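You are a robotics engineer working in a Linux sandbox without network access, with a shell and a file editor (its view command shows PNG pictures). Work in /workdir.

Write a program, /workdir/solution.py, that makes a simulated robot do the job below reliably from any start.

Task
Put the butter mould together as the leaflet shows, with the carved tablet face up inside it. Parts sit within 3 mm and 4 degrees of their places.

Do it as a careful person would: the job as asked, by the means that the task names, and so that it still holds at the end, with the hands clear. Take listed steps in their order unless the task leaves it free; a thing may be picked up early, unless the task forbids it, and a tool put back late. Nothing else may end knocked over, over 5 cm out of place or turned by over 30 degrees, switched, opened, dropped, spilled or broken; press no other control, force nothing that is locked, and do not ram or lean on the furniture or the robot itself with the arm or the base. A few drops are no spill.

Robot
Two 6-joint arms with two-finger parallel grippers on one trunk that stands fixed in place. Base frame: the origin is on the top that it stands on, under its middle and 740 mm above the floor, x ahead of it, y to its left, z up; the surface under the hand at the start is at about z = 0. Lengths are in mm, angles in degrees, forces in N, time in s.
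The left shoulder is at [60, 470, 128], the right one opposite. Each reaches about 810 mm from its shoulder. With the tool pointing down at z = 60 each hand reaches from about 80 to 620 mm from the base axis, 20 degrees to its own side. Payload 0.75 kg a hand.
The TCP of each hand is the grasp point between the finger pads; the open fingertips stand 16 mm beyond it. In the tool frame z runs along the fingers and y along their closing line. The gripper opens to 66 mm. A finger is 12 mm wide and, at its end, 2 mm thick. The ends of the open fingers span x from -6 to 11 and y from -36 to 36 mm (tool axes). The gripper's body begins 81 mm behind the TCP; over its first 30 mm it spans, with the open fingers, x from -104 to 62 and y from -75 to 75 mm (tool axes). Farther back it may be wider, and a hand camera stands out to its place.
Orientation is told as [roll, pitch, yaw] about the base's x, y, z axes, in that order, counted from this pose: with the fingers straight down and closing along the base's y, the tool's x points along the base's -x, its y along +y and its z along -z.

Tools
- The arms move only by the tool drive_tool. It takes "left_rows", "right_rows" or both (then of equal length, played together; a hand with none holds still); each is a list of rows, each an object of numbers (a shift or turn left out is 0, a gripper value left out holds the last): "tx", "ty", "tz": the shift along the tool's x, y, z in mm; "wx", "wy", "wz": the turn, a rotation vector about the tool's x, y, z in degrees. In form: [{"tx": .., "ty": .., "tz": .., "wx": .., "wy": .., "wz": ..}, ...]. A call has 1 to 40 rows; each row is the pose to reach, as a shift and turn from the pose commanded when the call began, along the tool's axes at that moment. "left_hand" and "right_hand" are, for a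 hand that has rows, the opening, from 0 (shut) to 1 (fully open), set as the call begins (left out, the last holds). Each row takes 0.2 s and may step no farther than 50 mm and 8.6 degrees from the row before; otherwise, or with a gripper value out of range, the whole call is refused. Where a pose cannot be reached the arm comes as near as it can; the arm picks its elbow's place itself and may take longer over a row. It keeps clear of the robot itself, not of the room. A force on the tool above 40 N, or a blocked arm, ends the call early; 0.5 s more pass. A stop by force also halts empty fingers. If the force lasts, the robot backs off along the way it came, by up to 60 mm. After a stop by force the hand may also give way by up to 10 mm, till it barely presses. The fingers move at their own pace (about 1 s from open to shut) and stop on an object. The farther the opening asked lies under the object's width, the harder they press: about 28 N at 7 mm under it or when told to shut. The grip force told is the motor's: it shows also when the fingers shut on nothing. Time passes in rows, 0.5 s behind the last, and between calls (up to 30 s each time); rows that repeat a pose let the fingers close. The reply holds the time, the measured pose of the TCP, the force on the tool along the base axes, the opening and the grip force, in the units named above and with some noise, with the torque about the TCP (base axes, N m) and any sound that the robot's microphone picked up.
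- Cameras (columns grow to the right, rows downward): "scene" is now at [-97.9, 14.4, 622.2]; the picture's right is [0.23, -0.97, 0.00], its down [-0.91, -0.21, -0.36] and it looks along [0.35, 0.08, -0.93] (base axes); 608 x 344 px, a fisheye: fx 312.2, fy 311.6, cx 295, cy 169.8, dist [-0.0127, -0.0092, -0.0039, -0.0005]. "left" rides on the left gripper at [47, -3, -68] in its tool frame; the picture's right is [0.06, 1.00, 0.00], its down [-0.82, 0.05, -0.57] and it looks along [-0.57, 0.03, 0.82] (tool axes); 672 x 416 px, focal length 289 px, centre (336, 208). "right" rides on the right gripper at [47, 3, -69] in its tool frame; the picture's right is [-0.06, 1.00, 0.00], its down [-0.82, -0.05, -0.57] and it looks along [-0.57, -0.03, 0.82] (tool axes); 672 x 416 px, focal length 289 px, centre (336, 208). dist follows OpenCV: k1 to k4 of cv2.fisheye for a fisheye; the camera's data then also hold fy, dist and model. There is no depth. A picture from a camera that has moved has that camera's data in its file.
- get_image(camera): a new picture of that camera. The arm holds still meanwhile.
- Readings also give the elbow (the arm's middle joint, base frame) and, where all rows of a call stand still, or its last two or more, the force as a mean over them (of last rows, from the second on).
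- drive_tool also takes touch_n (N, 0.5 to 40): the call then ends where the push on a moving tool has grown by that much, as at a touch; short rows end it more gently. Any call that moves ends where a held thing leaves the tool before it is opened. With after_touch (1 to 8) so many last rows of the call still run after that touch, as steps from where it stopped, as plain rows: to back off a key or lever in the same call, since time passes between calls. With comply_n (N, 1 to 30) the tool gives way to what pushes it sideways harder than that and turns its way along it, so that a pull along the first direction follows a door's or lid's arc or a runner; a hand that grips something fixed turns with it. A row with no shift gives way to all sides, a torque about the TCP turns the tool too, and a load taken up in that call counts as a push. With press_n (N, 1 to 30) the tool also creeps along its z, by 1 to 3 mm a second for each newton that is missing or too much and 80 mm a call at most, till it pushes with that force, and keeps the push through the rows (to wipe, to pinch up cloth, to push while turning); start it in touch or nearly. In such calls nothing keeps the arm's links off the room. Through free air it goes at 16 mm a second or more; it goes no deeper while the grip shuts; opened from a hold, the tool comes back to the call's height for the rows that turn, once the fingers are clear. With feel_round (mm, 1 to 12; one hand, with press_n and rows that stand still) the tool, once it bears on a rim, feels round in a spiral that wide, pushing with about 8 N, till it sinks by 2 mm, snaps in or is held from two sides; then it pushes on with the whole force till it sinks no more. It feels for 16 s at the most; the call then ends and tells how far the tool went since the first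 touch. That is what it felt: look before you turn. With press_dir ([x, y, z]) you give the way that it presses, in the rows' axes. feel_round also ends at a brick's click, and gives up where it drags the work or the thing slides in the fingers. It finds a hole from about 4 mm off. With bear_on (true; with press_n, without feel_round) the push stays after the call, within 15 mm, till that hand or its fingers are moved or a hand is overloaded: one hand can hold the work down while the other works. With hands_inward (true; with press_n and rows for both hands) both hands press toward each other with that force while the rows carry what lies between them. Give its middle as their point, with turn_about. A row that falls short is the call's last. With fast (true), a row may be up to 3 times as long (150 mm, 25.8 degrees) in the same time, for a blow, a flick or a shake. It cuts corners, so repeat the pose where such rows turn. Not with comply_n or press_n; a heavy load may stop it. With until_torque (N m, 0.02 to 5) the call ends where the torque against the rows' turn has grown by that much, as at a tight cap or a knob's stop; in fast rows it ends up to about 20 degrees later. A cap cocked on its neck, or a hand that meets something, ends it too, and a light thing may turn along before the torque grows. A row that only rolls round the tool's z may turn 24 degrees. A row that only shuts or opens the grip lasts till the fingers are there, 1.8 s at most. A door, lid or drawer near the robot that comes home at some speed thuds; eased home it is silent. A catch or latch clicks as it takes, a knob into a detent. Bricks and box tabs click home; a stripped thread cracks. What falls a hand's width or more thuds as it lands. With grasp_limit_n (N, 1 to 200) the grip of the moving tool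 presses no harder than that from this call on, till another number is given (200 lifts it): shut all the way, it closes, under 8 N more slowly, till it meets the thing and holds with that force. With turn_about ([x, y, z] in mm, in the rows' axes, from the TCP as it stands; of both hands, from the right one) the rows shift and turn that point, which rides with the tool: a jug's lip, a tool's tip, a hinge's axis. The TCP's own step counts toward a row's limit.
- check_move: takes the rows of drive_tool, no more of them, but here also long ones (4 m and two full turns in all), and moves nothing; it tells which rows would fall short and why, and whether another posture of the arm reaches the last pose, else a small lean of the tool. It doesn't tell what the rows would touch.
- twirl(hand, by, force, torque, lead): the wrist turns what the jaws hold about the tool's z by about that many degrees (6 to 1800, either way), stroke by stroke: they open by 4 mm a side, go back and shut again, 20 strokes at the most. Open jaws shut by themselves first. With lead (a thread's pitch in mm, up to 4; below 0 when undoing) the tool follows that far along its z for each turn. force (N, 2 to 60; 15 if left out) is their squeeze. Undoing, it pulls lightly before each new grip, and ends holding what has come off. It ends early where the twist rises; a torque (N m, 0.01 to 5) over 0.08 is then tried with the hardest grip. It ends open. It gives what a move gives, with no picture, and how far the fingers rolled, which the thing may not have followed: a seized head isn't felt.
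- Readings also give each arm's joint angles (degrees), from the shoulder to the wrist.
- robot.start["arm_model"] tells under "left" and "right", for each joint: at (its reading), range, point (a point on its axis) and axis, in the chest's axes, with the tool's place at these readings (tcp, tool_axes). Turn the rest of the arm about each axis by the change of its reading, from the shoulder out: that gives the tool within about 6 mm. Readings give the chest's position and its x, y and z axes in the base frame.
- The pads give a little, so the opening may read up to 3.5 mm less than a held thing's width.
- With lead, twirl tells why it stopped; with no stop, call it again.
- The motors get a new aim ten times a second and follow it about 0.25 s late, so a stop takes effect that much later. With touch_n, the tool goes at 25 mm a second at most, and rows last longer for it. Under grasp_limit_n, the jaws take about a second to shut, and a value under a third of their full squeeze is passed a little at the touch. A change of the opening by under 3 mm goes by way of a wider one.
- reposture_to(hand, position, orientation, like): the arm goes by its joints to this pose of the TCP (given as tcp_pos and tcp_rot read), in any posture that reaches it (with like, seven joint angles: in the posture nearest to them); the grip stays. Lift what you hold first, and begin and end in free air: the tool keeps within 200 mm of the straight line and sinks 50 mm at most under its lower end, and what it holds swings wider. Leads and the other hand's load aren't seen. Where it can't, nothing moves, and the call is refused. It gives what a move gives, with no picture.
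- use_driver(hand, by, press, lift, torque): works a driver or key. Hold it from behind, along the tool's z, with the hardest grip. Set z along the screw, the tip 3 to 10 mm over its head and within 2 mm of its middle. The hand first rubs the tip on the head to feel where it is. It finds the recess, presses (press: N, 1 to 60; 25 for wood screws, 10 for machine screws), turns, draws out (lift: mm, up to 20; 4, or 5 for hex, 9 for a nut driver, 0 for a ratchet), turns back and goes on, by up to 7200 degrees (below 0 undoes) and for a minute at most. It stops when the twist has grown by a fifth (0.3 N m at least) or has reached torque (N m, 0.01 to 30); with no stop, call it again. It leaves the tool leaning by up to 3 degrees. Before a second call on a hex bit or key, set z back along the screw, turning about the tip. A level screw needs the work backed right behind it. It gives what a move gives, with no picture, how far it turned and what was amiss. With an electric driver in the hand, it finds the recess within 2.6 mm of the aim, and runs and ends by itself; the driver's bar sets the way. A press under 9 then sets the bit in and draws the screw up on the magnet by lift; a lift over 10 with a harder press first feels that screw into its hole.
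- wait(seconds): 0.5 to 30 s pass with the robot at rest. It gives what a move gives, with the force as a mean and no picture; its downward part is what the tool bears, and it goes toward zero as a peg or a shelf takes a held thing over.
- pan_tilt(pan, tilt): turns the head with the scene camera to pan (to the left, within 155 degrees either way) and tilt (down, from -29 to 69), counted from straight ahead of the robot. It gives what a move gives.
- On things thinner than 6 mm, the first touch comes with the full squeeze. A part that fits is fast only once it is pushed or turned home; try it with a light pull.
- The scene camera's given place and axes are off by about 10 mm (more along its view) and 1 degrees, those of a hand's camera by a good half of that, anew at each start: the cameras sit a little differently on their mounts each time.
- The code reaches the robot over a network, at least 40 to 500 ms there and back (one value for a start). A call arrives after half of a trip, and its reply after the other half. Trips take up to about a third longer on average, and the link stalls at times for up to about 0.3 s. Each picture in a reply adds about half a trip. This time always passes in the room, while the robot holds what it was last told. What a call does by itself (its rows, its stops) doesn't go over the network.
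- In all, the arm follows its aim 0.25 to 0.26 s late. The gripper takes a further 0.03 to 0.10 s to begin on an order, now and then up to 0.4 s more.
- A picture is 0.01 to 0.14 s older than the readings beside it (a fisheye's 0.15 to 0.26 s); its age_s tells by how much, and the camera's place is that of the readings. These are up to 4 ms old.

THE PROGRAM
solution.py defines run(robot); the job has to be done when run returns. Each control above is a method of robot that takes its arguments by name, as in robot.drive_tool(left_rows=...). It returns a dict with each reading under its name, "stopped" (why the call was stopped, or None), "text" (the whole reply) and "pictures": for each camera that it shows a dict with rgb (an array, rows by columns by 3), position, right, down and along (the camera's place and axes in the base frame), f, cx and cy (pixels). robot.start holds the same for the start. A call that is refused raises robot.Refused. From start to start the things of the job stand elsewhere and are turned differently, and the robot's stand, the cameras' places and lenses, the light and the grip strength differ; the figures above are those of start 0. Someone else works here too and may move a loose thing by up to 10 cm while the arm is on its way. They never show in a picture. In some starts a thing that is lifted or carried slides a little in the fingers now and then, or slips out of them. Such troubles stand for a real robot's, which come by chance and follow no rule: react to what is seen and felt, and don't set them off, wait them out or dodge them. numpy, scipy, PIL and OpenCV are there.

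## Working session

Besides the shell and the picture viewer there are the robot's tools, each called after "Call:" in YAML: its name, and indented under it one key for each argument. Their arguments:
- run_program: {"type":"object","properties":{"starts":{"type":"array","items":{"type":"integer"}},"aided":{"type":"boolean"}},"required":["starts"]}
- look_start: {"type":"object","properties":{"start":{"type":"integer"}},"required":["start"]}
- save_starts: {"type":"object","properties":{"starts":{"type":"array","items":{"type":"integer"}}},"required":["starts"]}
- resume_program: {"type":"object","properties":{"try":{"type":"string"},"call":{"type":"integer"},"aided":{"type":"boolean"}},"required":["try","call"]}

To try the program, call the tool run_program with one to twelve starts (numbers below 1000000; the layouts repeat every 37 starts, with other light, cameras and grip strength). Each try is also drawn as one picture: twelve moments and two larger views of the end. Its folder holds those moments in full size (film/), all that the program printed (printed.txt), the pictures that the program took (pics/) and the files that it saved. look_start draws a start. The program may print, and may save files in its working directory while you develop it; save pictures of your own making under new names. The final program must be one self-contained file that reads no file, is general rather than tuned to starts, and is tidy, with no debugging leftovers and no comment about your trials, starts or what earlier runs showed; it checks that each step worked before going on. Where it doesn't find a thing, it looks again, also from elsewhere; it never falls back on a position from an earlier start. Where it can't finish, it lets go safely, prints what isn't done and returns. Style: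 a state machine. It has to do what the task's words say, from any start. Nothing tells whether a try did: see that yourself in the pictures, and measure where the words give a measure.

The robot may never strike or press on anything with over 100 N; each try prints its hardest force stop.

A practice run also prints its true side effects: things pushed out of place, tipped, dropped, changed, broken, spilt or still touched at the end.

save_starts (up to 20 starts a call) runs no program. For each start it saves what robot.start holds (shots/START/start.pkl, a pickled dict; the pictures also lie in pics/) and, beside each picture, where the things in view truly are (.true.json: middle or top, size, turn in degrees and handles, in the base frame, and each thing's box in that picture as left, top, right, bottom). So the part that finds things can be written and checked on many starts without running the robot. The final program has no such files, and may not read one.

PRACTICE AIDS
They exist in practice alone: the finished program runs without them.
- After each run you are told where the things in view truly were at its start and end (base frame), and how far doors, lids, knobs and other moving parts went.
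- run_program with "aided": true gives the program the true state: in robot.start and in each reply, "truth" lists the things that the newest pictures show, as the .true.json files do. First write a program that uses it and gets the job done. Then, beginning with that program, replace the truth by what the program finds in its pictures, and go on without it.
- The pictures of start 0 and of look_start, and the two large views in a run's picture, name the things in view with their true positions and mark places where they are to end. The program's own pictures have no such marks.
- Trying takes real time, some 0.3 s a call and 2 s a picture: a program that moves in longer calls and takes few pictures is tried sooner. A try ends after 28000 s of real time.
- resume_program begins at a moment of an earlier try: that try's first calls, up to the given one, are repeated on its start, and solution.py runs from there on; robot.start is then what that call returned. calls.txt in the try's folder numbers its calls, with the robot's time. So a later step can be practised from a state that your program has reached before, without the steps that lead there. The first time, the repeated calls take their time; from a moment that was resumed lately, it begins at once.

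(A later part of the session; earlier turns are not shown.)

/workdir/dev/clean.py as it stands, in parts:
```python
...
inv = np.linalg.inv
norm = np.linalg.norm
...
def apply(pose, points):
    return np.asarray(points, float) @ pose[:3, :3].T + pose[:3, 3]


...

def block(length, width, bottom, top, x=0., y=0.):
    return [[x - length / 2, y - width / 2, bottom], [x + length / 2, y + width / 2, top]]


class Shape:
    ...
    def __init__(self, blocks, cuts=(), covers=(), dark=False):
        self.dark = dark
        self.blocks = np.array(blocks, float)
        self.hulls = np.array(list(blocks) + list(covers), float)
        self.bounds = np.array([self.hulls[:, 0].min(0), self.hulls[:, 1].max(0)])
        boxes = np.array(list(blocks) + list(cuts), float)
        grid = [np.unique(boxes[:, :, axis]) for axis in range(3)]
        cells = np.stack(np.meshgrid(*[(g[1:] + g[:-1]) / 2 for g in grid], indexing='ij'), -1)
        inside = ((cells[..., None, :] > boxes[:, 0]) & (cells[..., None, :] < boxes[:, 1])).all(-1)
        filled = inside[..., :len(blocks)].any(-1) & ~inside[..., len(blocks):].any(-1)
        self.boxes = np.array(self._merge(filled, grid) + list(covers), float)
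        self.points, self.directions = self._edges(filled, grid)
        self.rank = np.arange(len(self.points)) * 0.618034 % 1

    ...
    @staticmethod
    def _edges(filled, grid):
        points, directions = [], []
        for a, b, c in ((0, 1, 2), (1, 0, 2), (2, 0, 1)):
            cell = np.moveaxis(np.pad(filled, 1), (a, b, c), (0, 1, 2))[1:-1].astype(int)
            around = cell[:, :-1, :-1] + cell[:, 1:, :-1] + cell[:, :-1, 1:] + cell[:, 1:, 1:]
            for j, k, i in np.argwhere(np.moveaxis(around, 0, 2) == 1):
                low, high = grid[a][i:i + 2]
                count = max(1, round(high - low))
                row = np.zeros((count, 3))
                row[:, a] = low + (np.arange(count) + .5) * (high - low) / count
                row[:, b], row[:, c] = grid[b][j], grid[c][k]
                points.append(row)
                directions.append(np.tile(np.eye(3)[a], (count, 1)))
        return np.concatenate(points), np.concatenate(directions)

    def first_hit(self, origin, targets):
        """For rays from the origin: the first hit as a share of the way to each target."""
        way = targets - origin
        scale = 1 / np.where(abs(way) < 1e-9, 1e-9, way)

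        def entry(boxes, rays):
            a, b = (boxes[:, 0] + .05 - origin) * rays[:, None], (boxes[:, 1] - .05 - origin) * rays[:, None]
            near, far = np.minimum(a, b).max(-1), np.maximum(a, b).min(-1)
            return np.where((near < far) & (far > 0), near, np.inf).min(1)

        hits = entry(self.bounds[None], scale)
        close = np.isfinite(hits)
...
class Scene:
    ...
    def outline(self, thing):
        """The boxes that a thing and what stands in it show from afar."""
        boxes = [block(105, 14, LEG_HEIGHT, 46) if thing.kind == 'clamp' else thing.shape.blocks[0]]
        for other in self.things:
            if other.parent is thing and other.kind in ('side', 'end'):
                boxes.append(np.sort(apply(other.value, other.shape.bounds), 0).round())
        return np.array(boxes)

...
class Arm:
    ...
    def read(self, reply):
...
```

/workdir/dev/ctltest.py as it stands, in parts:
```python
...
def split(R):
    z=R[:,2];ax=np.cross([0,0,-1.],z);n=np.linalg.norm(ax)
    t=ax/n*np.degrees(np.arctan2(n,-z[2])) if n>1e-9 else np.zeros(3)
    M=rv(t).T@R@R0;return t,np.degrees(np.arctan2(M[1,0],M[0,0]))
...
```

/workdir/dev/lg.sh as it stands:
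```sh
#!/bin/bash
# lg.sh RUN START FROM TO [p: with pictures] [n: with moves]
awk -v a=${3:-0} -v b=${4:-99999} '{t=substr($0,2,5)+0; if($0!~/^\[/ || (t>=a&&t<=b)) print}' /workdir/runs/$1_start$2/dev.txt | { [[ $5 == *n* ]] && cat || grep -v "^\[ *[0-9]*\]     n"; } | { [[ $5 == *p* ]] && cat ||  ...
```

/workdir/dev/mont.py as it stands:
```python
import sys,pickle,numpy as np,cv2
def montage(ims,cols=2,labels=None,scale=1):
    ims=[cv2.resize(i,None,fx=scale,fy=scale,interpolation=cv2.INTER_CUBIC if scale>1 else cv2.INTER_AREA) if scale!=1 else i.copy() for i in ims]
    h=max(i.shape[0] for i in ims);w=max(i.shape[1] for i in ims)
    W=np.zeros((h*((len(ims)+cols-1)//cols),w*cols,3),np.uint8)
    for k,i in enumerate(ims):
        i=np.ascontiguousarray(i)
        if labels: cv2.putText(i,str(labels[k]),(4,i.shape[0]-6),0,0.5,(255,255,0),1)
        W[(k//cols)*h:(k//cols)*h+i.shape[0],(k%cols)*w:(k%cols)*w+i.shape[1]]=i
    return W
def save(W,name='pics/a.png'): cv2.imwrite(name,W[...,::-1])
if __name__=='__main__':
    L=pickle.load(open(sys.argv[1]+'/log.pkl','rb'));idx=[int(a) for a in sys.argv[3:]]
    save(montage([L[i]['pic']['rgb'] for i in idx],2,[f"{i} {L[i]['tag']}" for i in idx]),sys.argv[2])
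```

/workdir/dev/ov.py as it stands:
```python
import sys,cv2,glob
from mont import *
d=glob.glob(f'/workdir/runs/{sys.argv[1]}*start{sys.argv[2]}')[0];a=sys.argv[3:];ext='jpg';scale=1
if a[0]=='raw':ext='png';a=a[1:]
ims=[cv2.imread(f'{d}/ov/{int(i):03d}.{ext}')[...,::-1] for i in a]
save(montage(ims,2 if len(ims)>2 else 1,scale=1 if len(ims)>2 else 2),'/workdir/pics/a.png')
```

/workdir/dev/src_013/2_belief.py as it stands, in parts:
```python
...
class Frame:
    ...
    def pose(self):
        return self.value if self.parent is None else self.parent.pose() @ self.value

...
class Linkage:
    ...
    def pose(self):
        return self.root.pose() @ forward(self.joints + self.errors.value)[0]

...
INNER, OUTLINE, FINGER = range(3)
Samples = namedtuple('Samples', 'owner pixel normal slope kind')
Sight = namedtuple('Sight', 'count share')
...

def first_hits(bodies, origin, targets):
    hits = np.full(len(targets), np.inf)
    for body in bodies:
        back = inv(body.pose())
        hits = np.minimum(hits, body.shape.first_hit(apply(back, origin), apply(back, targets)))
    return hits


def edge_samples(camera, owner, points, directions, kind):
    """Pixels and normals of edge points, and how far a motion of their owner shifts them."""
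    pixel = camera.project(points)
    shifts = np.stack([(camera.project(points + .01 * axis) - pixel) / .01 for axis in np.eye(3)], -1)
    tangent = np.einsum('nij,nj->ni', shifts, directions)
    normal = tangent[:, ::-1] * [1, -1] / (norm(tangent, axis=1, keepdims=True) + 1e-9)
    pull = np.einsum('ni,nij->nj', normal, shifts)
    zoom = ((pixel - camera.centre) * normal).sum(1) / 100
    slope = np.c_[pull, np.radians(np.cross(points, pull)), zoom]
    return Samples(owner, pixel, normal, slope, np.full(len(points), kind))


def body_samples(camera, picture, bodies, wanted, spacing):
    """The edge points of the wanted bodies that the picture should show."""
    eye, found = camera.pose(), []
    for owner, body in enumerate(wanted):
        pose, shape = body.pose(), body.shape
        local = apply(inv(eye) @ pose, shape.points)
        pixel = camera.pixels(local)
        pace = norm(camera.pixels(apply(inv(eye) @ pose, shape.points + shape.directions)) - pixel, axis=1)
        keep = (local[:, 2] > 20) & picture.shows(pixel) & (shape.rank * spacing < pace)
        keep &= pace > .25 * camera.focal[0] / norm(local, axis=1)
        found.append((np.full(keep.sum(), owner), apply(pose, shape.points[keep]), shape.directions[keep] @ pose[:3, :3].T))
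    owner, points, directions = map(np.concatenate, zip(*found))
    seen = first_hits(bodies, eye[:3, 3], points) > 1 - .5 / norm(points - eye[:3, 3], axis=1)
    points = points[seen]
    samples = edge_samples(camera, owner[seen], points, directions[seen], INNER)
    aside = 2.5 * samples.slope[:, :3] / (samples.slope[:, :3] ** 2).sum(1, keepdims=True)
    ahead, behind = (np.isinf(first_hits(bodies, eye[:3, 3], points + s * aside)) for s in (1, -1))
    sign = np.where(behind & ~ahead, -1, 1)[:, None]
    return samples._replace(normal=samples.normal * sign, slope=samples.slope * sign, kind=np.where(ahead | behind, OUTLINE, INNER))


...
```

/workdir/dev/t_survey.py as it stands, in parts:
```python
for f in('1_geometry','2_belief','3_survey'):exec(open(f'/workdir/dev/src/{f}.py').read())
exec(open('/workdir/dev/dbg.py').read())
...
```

View /workdir/pics/a.png

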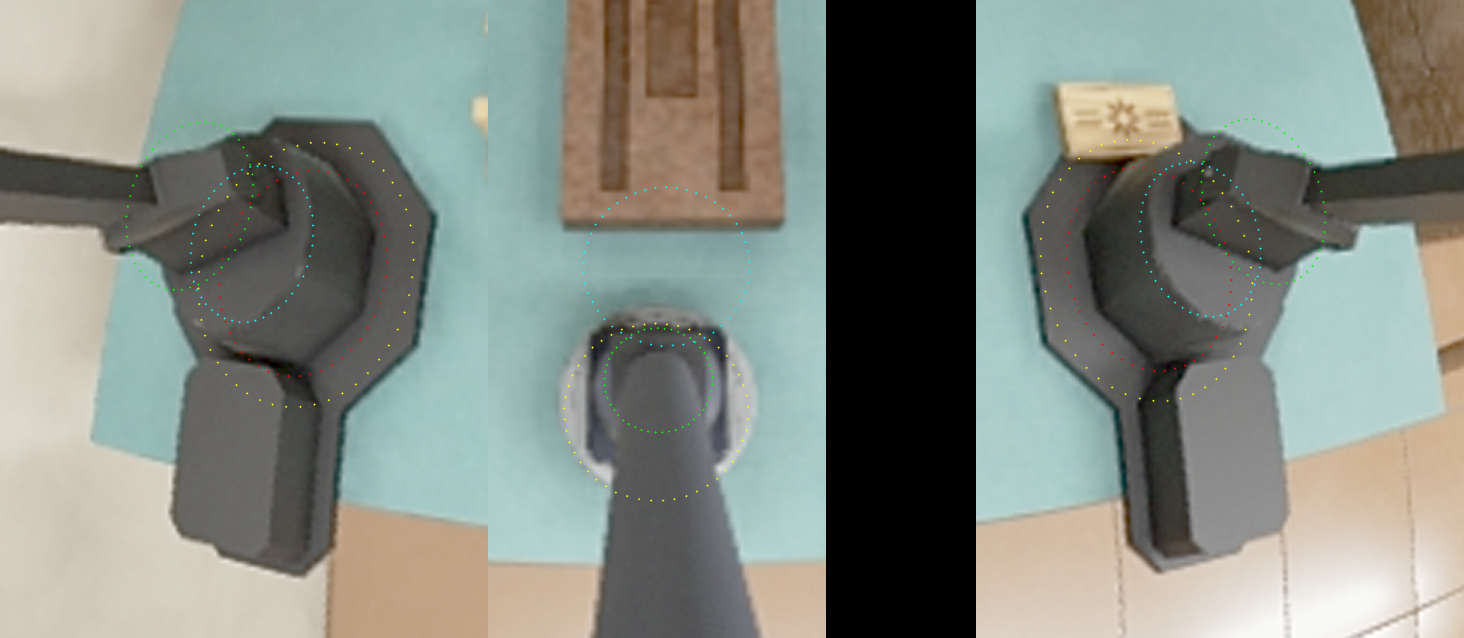

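```bash
cd /workdir; W=190 dev/lg.sh 017 8 730 790 p; W=190 dev/lg.sh 017 10 385 555 pn; W=190 dev/lg.sh 017 11 985 1030 p
```

```text
[ 730] pic 73 call 284 (0.8s) *base:271/0.99 sh:64/0.97 eh:41/1.00 tabl:84/0.98 side:439/0.89 side:115/0.97 *end:96/0.86 [-0.1 0. -0.5 0. -0.2 -0. ] [-0. -0.1 -0.1 0. 0. -0. ]
[ 730] touch [ 0.9 -1. 42.3 -0.2 -1. -0.3] [41.8 41.7 42.9 42.8] true (51.0, 11)
[ 730] ENTER end False looks 3 true (51.0, 11) [ 0.9 -1. 42.3 -0.2 -1. -0.3] hand [-5.2 0.7 15.1 -0.6 -4.2 1. ] (-1, -1)
[ 736] pic 74 call 287 (2.6s) *base:285/0.67 sh:157/0.99 eh:115/1.00 tabl:122/0.57 side:439/0.08 side:138/0.93 end:14/0.93 *end:96/0.96 [ 0. 0.1 -0.1 0.1 -0.3 0.1] [-0. -0.4 -0. 0. 0. -0.1]
[ 736] RECOVER call 287 left end w 8.8 Missing(<<run_path>.Body object at 0x7f4c4c710440>) base
[ 736] RETREAT call 287 left end w 8.8
[ 742] SURVEY call 288
[ 751] HEAD 75 call 291 (0.3s) base:247/0.96 sh:325/0.98 eh:155/0.95 ramm:96/0.89 tabl:35/0.91 clam:76/0.89 clam:89/0.96 side:175/0.34 side:143/0.90 end:46/0.91 end:66/0.14
[ 751] HEAD 76 call 291 (0.3s) base:247/0.96 sh:325/0.98 eh:155/0.95 ramm:96/0.90 tabl:35/0.94 clam:76/0.89 clam:89/0.96 side:175/0.34 side:143/0.89 end:46/0.91 end:66/0.15
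[ 751] CHOOSE call 291
[ 751] plan left end cost 1.0 grasp [ -2. 1. 65. 19. 1. -178.] at [306. 581. 188.] seat [ 54. 0. 27. 0. 0. -90.]
[ 751] CARRY call 291 left end w 8.8
[ 761] pic 77 call 294 (3.0s) *base:230/0.73 sh:110/0.99 eh:116/0.97 tabl:73/0.53 side:336/0.11 side:129/0.95 *end:96/0.90 [-0.4 -0. -0.2 -0. 0.2 0. ] [-0.1 -0.9 0. -0. 0. 0. ]
[ 761] RECOVER call 294 left end w 8.8 Missing(<<run_path>.Body object at 0x7f4c4c710440>) base
[ 761] RETREAT call 294 left end w 8.8
[ 767] SURVEY call 295
[ 776] HEAD 78 call 298 (0.3s) base:247/0.95 sh:325/0.98 eh:156/0.96 ramm:96/0.89 tabl:35/0.97 clam:76/0.91 clam:89/0.96 side:175/0.34 side:142/0.91 end:46/0.91 end:66/0.53
[ 776] HEAD 79 call 298 (0.3s) base:247/0.95 sh:325/0.98 eh:156/0.96 ramm:96/0.90 tabl:35/0.97 clam:76/0.91 clam:89/0.96 side:175/0.34 side:142/0.91 end:46/0.91 end:66/0.59
[ 776] CHOOSE call 298
[ 776] plan left end cost 1.3 grasp [ -4. 1. 64. 13. 1. -178.] at [298. 583. 190.] seat [ 54. 0. 27. 0. 0. -90.]
[ 776] CARRY call 298 left end w 8.8
[ 786] pic 80 call 301 (3.2s) *base:266/0.74 sh:150/0.99 eh:55/1.00 tabl:89/0.60 side:370/0.17 side:164/0.95 *end:93/0.75 [-2.6 1.7 -3.2 0.9 1. 0.5] [-0.5 -1. 0.3 -0.1 0. 0. ]
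[ 786] RECOVER call 301 left end w 8.8 Missing(<<run_path>.Body object at 0x7f4c4c710440>) base
[ 786] RETREAT call 301 left end w 8.8
[ 386] pic 48 call 176 (0.2s) eh:164/0.99 ramm:19/0.79 *end:109/0.97 [-0.7 -0.2 -0.1 -0.1 0.7 -0.1]
[ 395] CARRY call 180 left end w 8.8
[ 399] pic 49 call 182 (0.7s) *base:91/0.93 tabl:58/1.00 side:274/0.95 side:219/0.94 *end:88/0.90 [ 1.6 0.1 2.6 0.2 -1.8 -0.1] [ 0.5 1.6 -0.1 0.4 -0. 0.1]
[ 399] in hand [ 0.3 0.1 -2.5 0.2 1.8 0.1] errors [ 0.7 0.3 0.2 -1.7 1.3 3.4]
[ 399] INSERT call 182 left end w 8.8
[ 404] n17 PNone miss [-0.7 -3.6 65.3 -9. 4.2 -0.2] F [ 2. -5. 0.] dq [-0.24 0.3 -0.21 0.12 0.17 -0.51] w 8.8
[ 404] pic 50 call 184 (0.4s) *base:72/0.93 tabl:99/0.99 side:229/0.97 side:261/0.92 *end:88/0.95 [ 0.1 0.1 0.1 0.1 -0.1 0.1] [-0.1 -0.2 0.1 -0.1 0.1 -0. ]
[ 406] n2 PNone miss [ 2.3 -2.6 71.4 -8.8 3.3 0. ] F [ 1. 1. -3.] dq [-0. 0.04 0.01 -0.01 -0.7 0.05] w 8.8
[ 410] n14 PNone miss [-2.4 -1.7 63.3 -8.9 3.9 0.1] F [0. 1. 1.] dq [ 0.1 -0.23 0.25 -0.01 -0.17 0.22] w 8.8
[ 410] pic 51 call 187 (0.3s) *base:72/0.93 tabl:100/1.00 side:195/0.95 side:265/0.90 *end:88/0.95 [-0. 0. 0. 0. 0. 0.] [ 0. 0.2 0.2 -0. 0. 0. ]
[ 412] n4 PNone miss [-1.4 -1.4 57.7 -8.9 3.8 -0.1] F [ 0. -2. 2.] dq [ 0.08 -0.09 -0.06 0. -0.04 0. ] w 8.8
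[ 420] n38 P2.5 miss [ 2.1 1.7 24.6 -0.1 0.1 0.1] F [-0. 2. -0.] dq [ 0.04 -0.77 -4.83 -0.01 5.71 0.07] w 8.8
[ 425] n14 P4 miss [-1. -0.1 11.5 0.3 0. -0.1] F [-1. 2. 5.] dq [ 0.04 -0.76 -1.15 0.33 1.79 -0.16] w 8.8
[ 428] n7 P4 miss [-0.2 -0.8 6.2 -0.2 0.2 -0.1] F [-1. -2. 4.] dq [ 0.13 0.12 -0.63 -0.09 0.76 0.01] w 8.8
[ 431] n6 P4 miss [-0.1 -0.6 5.5 0. -0.1 -0.1] F [-4. 6. 7.] dq [ 0.11 -0.06 -0. -0.02 -0.03 0.05] w 8.8
[ 432] pic 52 call 197 (3.5s) *base:56/0.95 ramm:17/0.94 tabl:120/1.00 side:200/0.44 side:65/0.48 *end:81/0.77 [-3.6 0. 0.4 0.1 3.5 -0.2] [-0.2 0.3 -0.1 -0. -0.1 0.2]
[ 432] touch [-5.7 -0.6 5.7 0.2 3.4 -0.6] [7.4 7.5 3.8 3.9] true (7.0, 6)
[ 446] n41 P4 miss [-1. -1.2 3.4 -0.6 0.6 -0.4] F [-5. 5. 4.] dq [ 0.21 0.42 -1.14 -0.27 1.5 -0.05] w 8.8
[ 449] n7 P4 miss [-0.5 -0.7 3.3 0.1 0.2 0.1] F [-2. 3. 8.] dq [ 0.03 0.12 -0.2 0.16 0.25 0.11] w 8.9
[ 450] pic 53 call 203 (2.4s) *base:58/0.98 ramm:26/0.88 tabl:120/1.00 side:187/0.57 side:80/0.47 *end:85/0.86 [-2.1 -0.3 -8.8 -0.5 5.3 -0. ] [ 0.2 1.9 -0.1 0.1 0. 0.9]
[ 450] touch [-5.4 -0.7 -5.5 -0.4 5.6 -0.8] [-2.5 -2.5 -8.4 -8.5] true (5.0, 8)
[ 461] n40 P4 miss [-0.3 -0.9 -6.4 -0.5 0. -0.4] F [-6. 7. 6.] dq [ 0.31 0.18 -0.5 -0.46 0.53 0.05] w 8.9
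[ 462] pic 54 call 206 (2.6s) *base:67/0.91 ramm:32/1.00 tabl:189/0.99 side:214/0.52 side:74/0.61 *end:70/0.89 [-0.1 0.1 -0.9 0.2 1.7 0.4] [ 0.1 -0.2 -0.3 -0. -0.1 0.1]
[ 462] touch [ 1.3 -0.8 -7. -0.2 1.7 -0.3] [-6.1 -6.1 -8. -8. ] true (4.0, 8)
[ 462] ENTER end True looks 3 true (4.0, 8) [ 1.3 -0.8 -7. -0.2 1.7 -0.3] hand [ 3.3 0.1 6.8 0.1 -8.7 -0.2] (1, 1)
[ 469] n14 PNone miss [ 5.2 -1.8 58.1 -0.1 0.1 -0.2] F [ -1. 0. -10.] dq [-0.01 -1.1 -0.36 -0.52 -0.14 -0.02] w 10.0
[ 473] n14 PNone miss [ 1.9 0.3 64.6 -8.5 -4.1 -0.2] F [-1. 4. -1.] dq [ 0.05 -0.03 0.22 0.44 -0.47 -0.24] w 9.1
[ 473] pic 55 call 209 (3.5s) *base:176/0.86 ramm:42/0.90 tabl:51/0.41 side:286/0.96 side:73/0.01 *end:81/0.79 [ 5.1 -0.3 -4.4 -0.5 -3.7 0.9] [ 3.6 -15.4 0. 0.3 -0.1 -5.9]
[ 478] n2 PNone miss [31.1 3.4 65.6 -8.9 -8.3 6.9] F [-3. 7. -2.] dq [-0.03 0.02 -0.31 -0.52 0.08 0.15] w 9.1
[ 481] n14 PNone miss [ 0.7 -3.8 63.9 -9.4 -3.8 0.4] F [-2. 6. -1.] dq [ 0.01 -0.11 0.17 -0.26 0.19 0.43] w 9.1
[ 481] pic 56 call 212 (3.6s) *base:191/0.75 ramm:21/0.38 tabl:152/0.55 side:391/0.94 side:219/0.01 *end:89/0.90 [-0.8 -0.1 0.6 -0.1 0.9 -0. ] [-0. 0. -0.1 0.1 0. -0.2]
[ 486] n2 PNone miss [ 2.5 -3.3 68.4 -9.4 -3.5 0.2] F [-2. 7. -2.] dq [-0. 0.04 -0.58 -0.11 -0.03 -0.15] w 9.1
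[ 488] n2 PNone miss [ 2.1 -1.9 73.9 -9.2 -3.4 0.3] F [-3. 7. -3.] dq [ 0.04 -0.01 0.18 0.09 -0.73 -0.13] w 9.1
[ 491] n14 PNone miss [ 3. -2.2 61.1 -9. -4.4 -0.1] F [-2. 6. -2.] dq [ 0.02 0.04 -0.67 -0.13 0.29 -0.03] w 9.1
[ 491] pic 57 call 216 (3.1s) *base:192/0.75 ramm:16/0.56 tabl:146/0.56 side:435/0.91 side:168/0.01 *end:87/0.86 [-0.6 0. -6.3 0.1 0.3 -0.1] [ 0. 0.4 0.1 0.2 -0.1 -0. ]
[ 496] n2 PNone miss [ 5.4 -2.5 61.5 -8.7 -4.5 -0.1] F [-3. 7. -2.] dq [-0.02 0.04 0.03 -0.09 -0.6 0.01] w 9.1
[ 499] n14 PNone miss [ 1.8 -0.7 67. -8.8 -4.1 0.3] F [-2. 3. -1.] dq [ 0.08 -0.22 0.99 0.09 -0.99 0.16] w 9.1
[ 499] pic 58 call 219 (3.2s) *base:206/0.78 ramm:17/0.53 tabl:143/0.55 side:425/0.90 side:217/0.04 *end:88/0.84 [-0. -0. -0.2 0. 0. 0. ] [-0.2 -0.1 -0.1 0.1 -0.1 0.1]
[ 505] n6 PNone miss [ 0.2 -2.9 57.5 -9. -3.7 -0.4] F [ 2. -9. 2.] dq [-0.02 0.06 -0.33 0.07 0.61 -0.35] w 9.1
[ 515] n41 P2.5 miss [-1.5 1.7 11.4 -0.7 1.5 -0.1] F [ 0. -3. 3.] dq [ 0.08 2.55 -12.95 0.11 12.01 0.58] w 9.1
[ 518] n9 P4 miss [-1.8 -1.3 10.8 -0.2 1. -0.3] F [-4. 7. 6.] dq [-0.03 0.86 -1.51 0.28 1.63 -0.3 ] w 9.1
[ 520] pic 59 call 226 (5.7s) *base:195/0.74 tabl:211/0.72 side:217/0.98 side:128/0.00 *end:88/0.88 [ 0.2 0. -0.7 0.2 -0.1 -0.1] [ 0.3 0.8 0.2 -0.1 0.2 -0. ]
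[ 520] touch [-2.2 -1. 10.1 -0.2 0.7 -0.6] [10.5 10.5 9.8 9.7] true (25.0, 10)
[ 534] n37 P4 miss [-0.3 -2.9 8.4 -0.5 0.8 -0.3] F [-2. 6. 5.] dq [-0.08 1.02 -2.08 -0.09 2.07 -0.23] w 9.1
[ 537] n7 P4 miss [-3.4 -2.9 4.9 -0.4 0.9 0.3] F [ 1. -2. 6.] dq [-0. 0.23 -0.99 0.08 1.77 0.43] w 9.1
[ 540] n8 P4 miss [-2.8 -2.2 -2. -0.2 0.8 -0.2] F [ 2. -0. 4.] dq [ 0.01 0.09 -1.35 0.14 2.03 -0.11] w 9.1
[ 541] pic 60 call 233 (4.0s) *base:182/0.85 tabl:184/0.84 side:348/0.94 side:94/0.07 *end:83/0.86 [ 0.9 -0. -0.6 -0.1 -0.4 0.1] [-0. 0.7 -0.1 -0.1 0.1 -0.1]
[ 541] touch [-2.4 -2.2 -2.6 -0.4 0.2 -0.1] [-2.5 -2.5 -2.7 -2.8] true (13.0, 17)
[ 541] ENTER end True looks 2 true (13.0, 17) [-2.4 -2.2 -2.6 -0.4 0.2 -0.1] hand [ 3.9 0.2 18.9 -0.3 -5.7 -1.1] (-1, 1)
[ 541] RELEASE call 233 left end w 9.1
[ 551] CHECK call 236 left end w 36.1
[ 552] pic 61 call 238 (2.8s) base:386/0.85 ramm:125/0.91 tabl:47/0.98 clam:122/0.18 clam:120/0.87 side:340/0.89 side:142/0.11 *end:61/0.41 [-0.1 0. -0.5 -0.8 0.9 -0.3]
[ 552] RECOVER call 238 left end w 66.2 Missing(<<run_path>.Body object at 0x7ff44afd5950>) end
[ 552] RETREAT call 238 left end w 66.2
[ 989] pic 109 call 407 (2.8s) *ramm:148/0.44 clam:108/0.29 clam:54/0.98 side:22/0.50 [ 0.3 0.7 -0.4 0.3 -0.3 -0.3] [-0.1 0.5 -0.1 -0. 0. 0. ]
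[ 989] RECOVER call 407 right rammer w 25.3 Missing(<<run_path>.Body object at 0x7eff6ea8ec40>) rammer
[ 989] RETREAT call 407 right rammer w 25.3
[ 994] SURVEY call 408
[ 1000] HEAD 110 call 410 (0.6s) base:207/0.90 sh:376/0.99 eh:182/0.97 ramm:103/0.14 tabl:44/0.59 clam:90/0.80 clam:89/0.84 side:94/0.94 side:117/0.95 end:35/0.94 end:35/0.86
[ 1000] HEAD 111 call 410 (0.3s) base:207/0.90 sh:376/0.99 eh:182/0.97 ramm:103/0.16 tabl:44/0.59 clam:90/0.79 clam:89/0.84 side:94/0.94 side:117/0.95 end:35/0.94 end:35/0.86
[ 1000] CHOOSE call 410
[ 1000] plan right rammer cost 0.0 grasp [ 0. 8. 33. -3. -1. 91.] at [ 292. -579. 218.] seat [ 0. 0. 65. 0. 0. 0.]
[ 1000] CARRY call 410 right rammer w 25.3
[ 1008] pic 112 call 412 (2.4s) eh:40/1.00 *ramm:173/0.70 clam:71/0.06 [-0. 2.4 -0.9 1.3 -0. -0.3] [ 0.2 -0.6 -0.2 -0.1 -0. -0. ]
[ 1008] RECOVER call 412 right rammer w 25.2 Missing(<<run_path>.Body object at 0x7eff6930c440>) base
[ 1008] RETREAT call 412 right rammer w 25.2
[ 1013] SURVEY call 413
[ 1019] HEAD 113 call 415 (0.3s) base:192/0.89 sh:376/0.99 eh:182/0.98 ramm:103/0.14 tabl:44/0.59 clam:90/0.79 clam:89/0.87 side:96/0.94 side:109/0.95 end:35/0.94 end:35/0.89
[ 1019] HEAD 114 call 415 (0.3s) base:192/0.89 sh:376/0.99 eh:182/0.98 ramm:103/0.15 tabl:44/0.59 clam:91/0.80 clam:89/0.87 side:96/0.94 side:109/0.95 end:35/0.94 end:35/0.86
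[ 1019] CHOOSE call 415
[ 1019] plan right rammer cost 0.0 grasp [ 0. 8. 33. -3. -1. 91.] at [ 289. -578. 217.] seat [ 0. 0. 65. 0. 0. 0.]
[ 1019] CARRY call 415 right rammer w 25.2
[ 1027] pic 115 call 417 (2.5s) eh:42/1.00 *ramm:173/0.70 clam:69/0.04 [-0. 2.5 -1.6 1.8 -0.1 -0.3] [ 0.2 -0.5 -0.2 -0.1 -0. -0. ]
[ 1027] RECOVER call 417 right rammer w 25.2 Missing(<<run_path>.Body object at 0x7eff6930c440>) base
[ 1027] RETREAT call 417 right rammer w 25.2
```

```bash
cd /workdir; python3 dev/ov.py 017 10 51 52 53 54
```

```text
(no output)
```

View /workdir/pics/a.png

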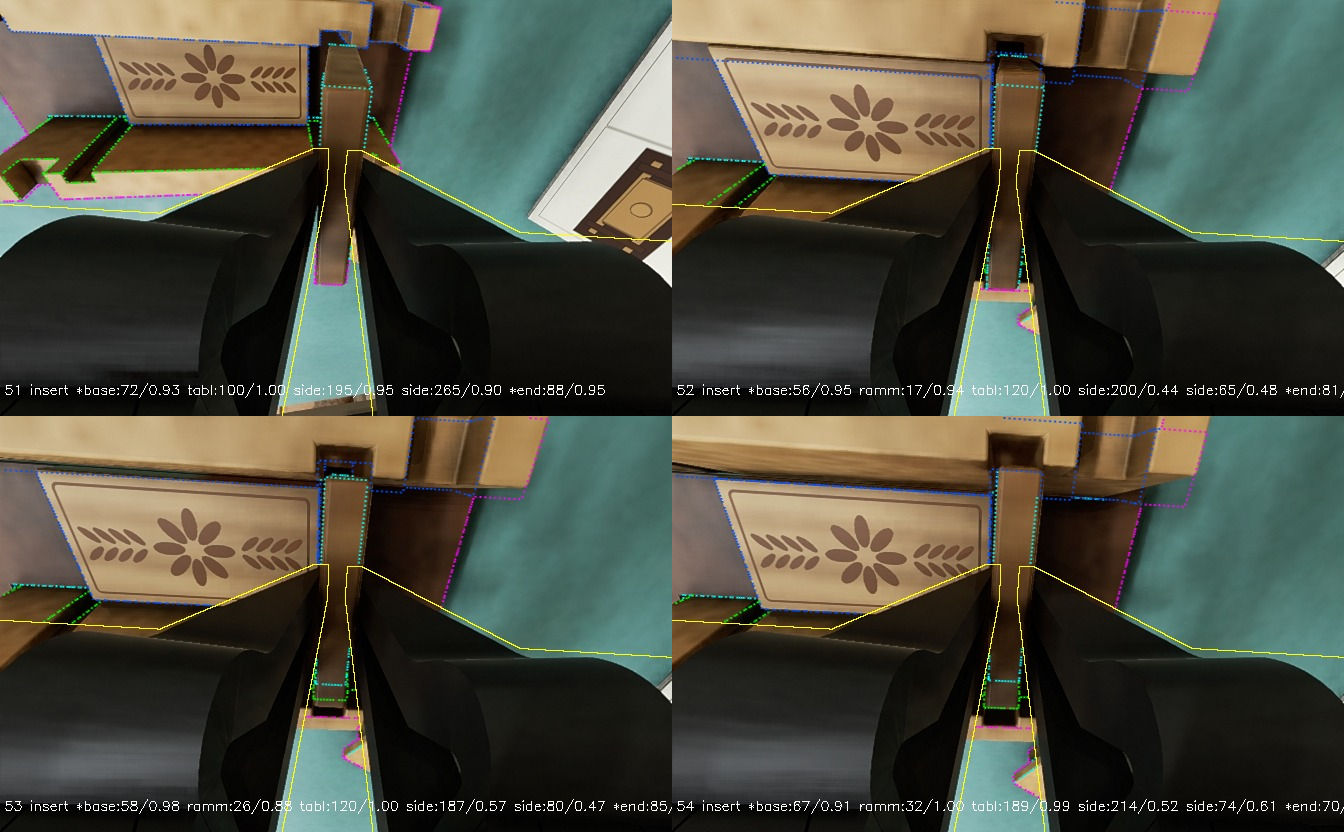

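```bash
cd /workdir; cat > dev/ed.py <<'E'
def sub(p,a,b,new):
    s=open(p).read();assert s.count(a)>=1,a;i=s.index(a);j=s.index(b,i) if b else i+len(a);open(p,'w').write(s[:i]+new+s[j:])
G,B,S,A,P,J=[f'/workdir/dev/src/{n}.py' for n in('1_geometry','2_belief','3_survey','4_arm','5_plan','6_job')];H='/workdir/dev/hook.py'
E
cp -r dev/src dev/src_017; python3 - <<'E'
exec(open('/workdir/dev/ed.py').read())
sub(G,"        self.points, self.directions = self._edges(filled, grid)",None,"        self.points, self.directions, self.outward, self.edge = self._edges(filled, grid)")
sub(G,"    def _edges(filled, grid):","    def first_hit",'''    def _edges(filled, grid):
        """Points a mm apart, each with its edge's direction, outward diagonal and number."""
        rows, number = [], 0
        for a, b, c in ((0, 1, 2), (1, 0, 2), (2, 0, 1)):
            cell = np.moveaxis(np.pad(filled, 1), (a, b, c), (2, 0, 1))[..., 1:-1].astype(int)
            sharp = cell[:-1, :-1] + cell[1:, :-1] + cell[:-1, 1:] + cell[1:, 1:] == 1
            for j, k, i in np.argwhere(sharp):
                number += i == 0 or not sharp[j, k, i - 1]
                low, high = grid[a][i:i + 2]
                count = max(1, round(high - low))
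                row = np.zeros((count, 10))
                row[:, a] = low + (np.arange(count) + .5) * (high - low) / count
                row[:, [b, c, 3 + a, 9]] = grid[b][j], grid[c][k], 1, number
                row[:, [6 + b, 6 + c]] = 1 - 2 * np.argwhere(cell[j:j + 2, k:k + 2, i])[0]
                rows.append(row)
        points, directions, outward, edge = np.split(np.concatenate(rows), (3, 6, 9), 1)
        return points, directions, outward, edge.ravel().astype(int)

    def seen_from(self, eye, chosen):
        """The chosen edge points, drawn in where the eye sees a rounded edge as an outline."""
        across = np.cross(self.points[chosen] - eye, self.directions[chosen])
        across /= norm(across, axis=1, keepdims=True) + 1e-9
        reach = (across * self.outward[chosen]).sum(1, keepdims=True)
        return self.points[chosen] - ROUNDING * across * (reach - np.clip(reach, -1, 1))

''')
sub(G,"def block(length",None,"ROUNDING = .9\n\n\ndef block(length")
sub(B,"'owner pixel normal slope kind'",None,"'owner pixel normal slope kind weight'")
sub(B,"    return Samples(owner, pixel, normal, slope, np.full(len(points), kind))",None,"    return Samples(owner, pixel, normal, slope, np.full(len(points), kind), np.ones(len(points)))")
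sub(B,"        found.append((np.full(keep.sum(), owner)","    aside =",'''        points = apply(pose, shape.seen_from((inv(pose) @ eye)[:3, 3], keep))
        found.append((np.full(len(points), owner), points, shape.directions[keep] @ pose[:3, :3].T, shape.edge[keep] + 1000 * owner))
    owner, points, directions, edge = map(np.concatenate, zip(*found))
    seen = first_hits(bodies, eye[:3, 3], points) > 1 - 2.5 / norm(points - eye[:3, 3], axis=1)
    points, edge = points[seen], edge[seen]
    samples = edge_samples(camera, owner[seen], points, directions[seen], INNER)
''')
E
sed -n '/^def body_samples/,/^def agreement/p' dev/src/2_belief.py
```

```text
def body_samples(camera, picture, bodies, wanted, spacing):
    """The edge points of the wanted bodies that the picture should show."""
    eye, found = camera.pose(), []
    for owner, body in enumerate(wanted):
        pose, shape = body.pose(), body.shape
        local = apply(inv(eye) @ pose, shape.points)
        pixel = camera.pixels(local)
        pace = norm(camera.pixels(apply(inv(eye) @ pose, shape.points + shape.directions)) - pixel, axis=1)
        keep = (local[:, 2] > 20) & picture.shows(pixel) & (shape.rank * spacing < pace)
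        keep &= pace > .25 * camera.focal[0] / norm(local, axis=1)
        points = apply(pose, shape.seen_from((inv(pose) @ eye)[:3, 3], keep))
        found.append((np.full(len(points), owner), points, shape.directions[keep] @ pose[:3, :3].T, shape.edge[keep] + 1000 * owner))
    owner, points, directions, edge = map(np.concatenate, zip(*found))
    seen = first_hits(bodies, eye[:3, 3], points) > 1 - 2.5 / norm(points - eye[:3, 3], axis=1)
    points, edge = points[seen], edge[seen]
    samples = edge_samples(camera, owner[seen], points, directions[seen], INNER)
    aside = 2.5 * samples.slope[:, :3] / (samples.slope[:, :3] ** 2).sum(1, keepdims=True)
    ahead, behind = (np.isinf(first_hits(bodies, eye[:3, 3], points + s * aside)) for s in (1, -1))
    sign = np.where(behind & ~ahead, -1, 1)[:, None]
    return samples._replace(normal=samples.normal * sign, slope=samples.slope * sign, kind=np.where(ahead | behind, OUTLINE, INNER))


def agreement(misses, strength, width):
```

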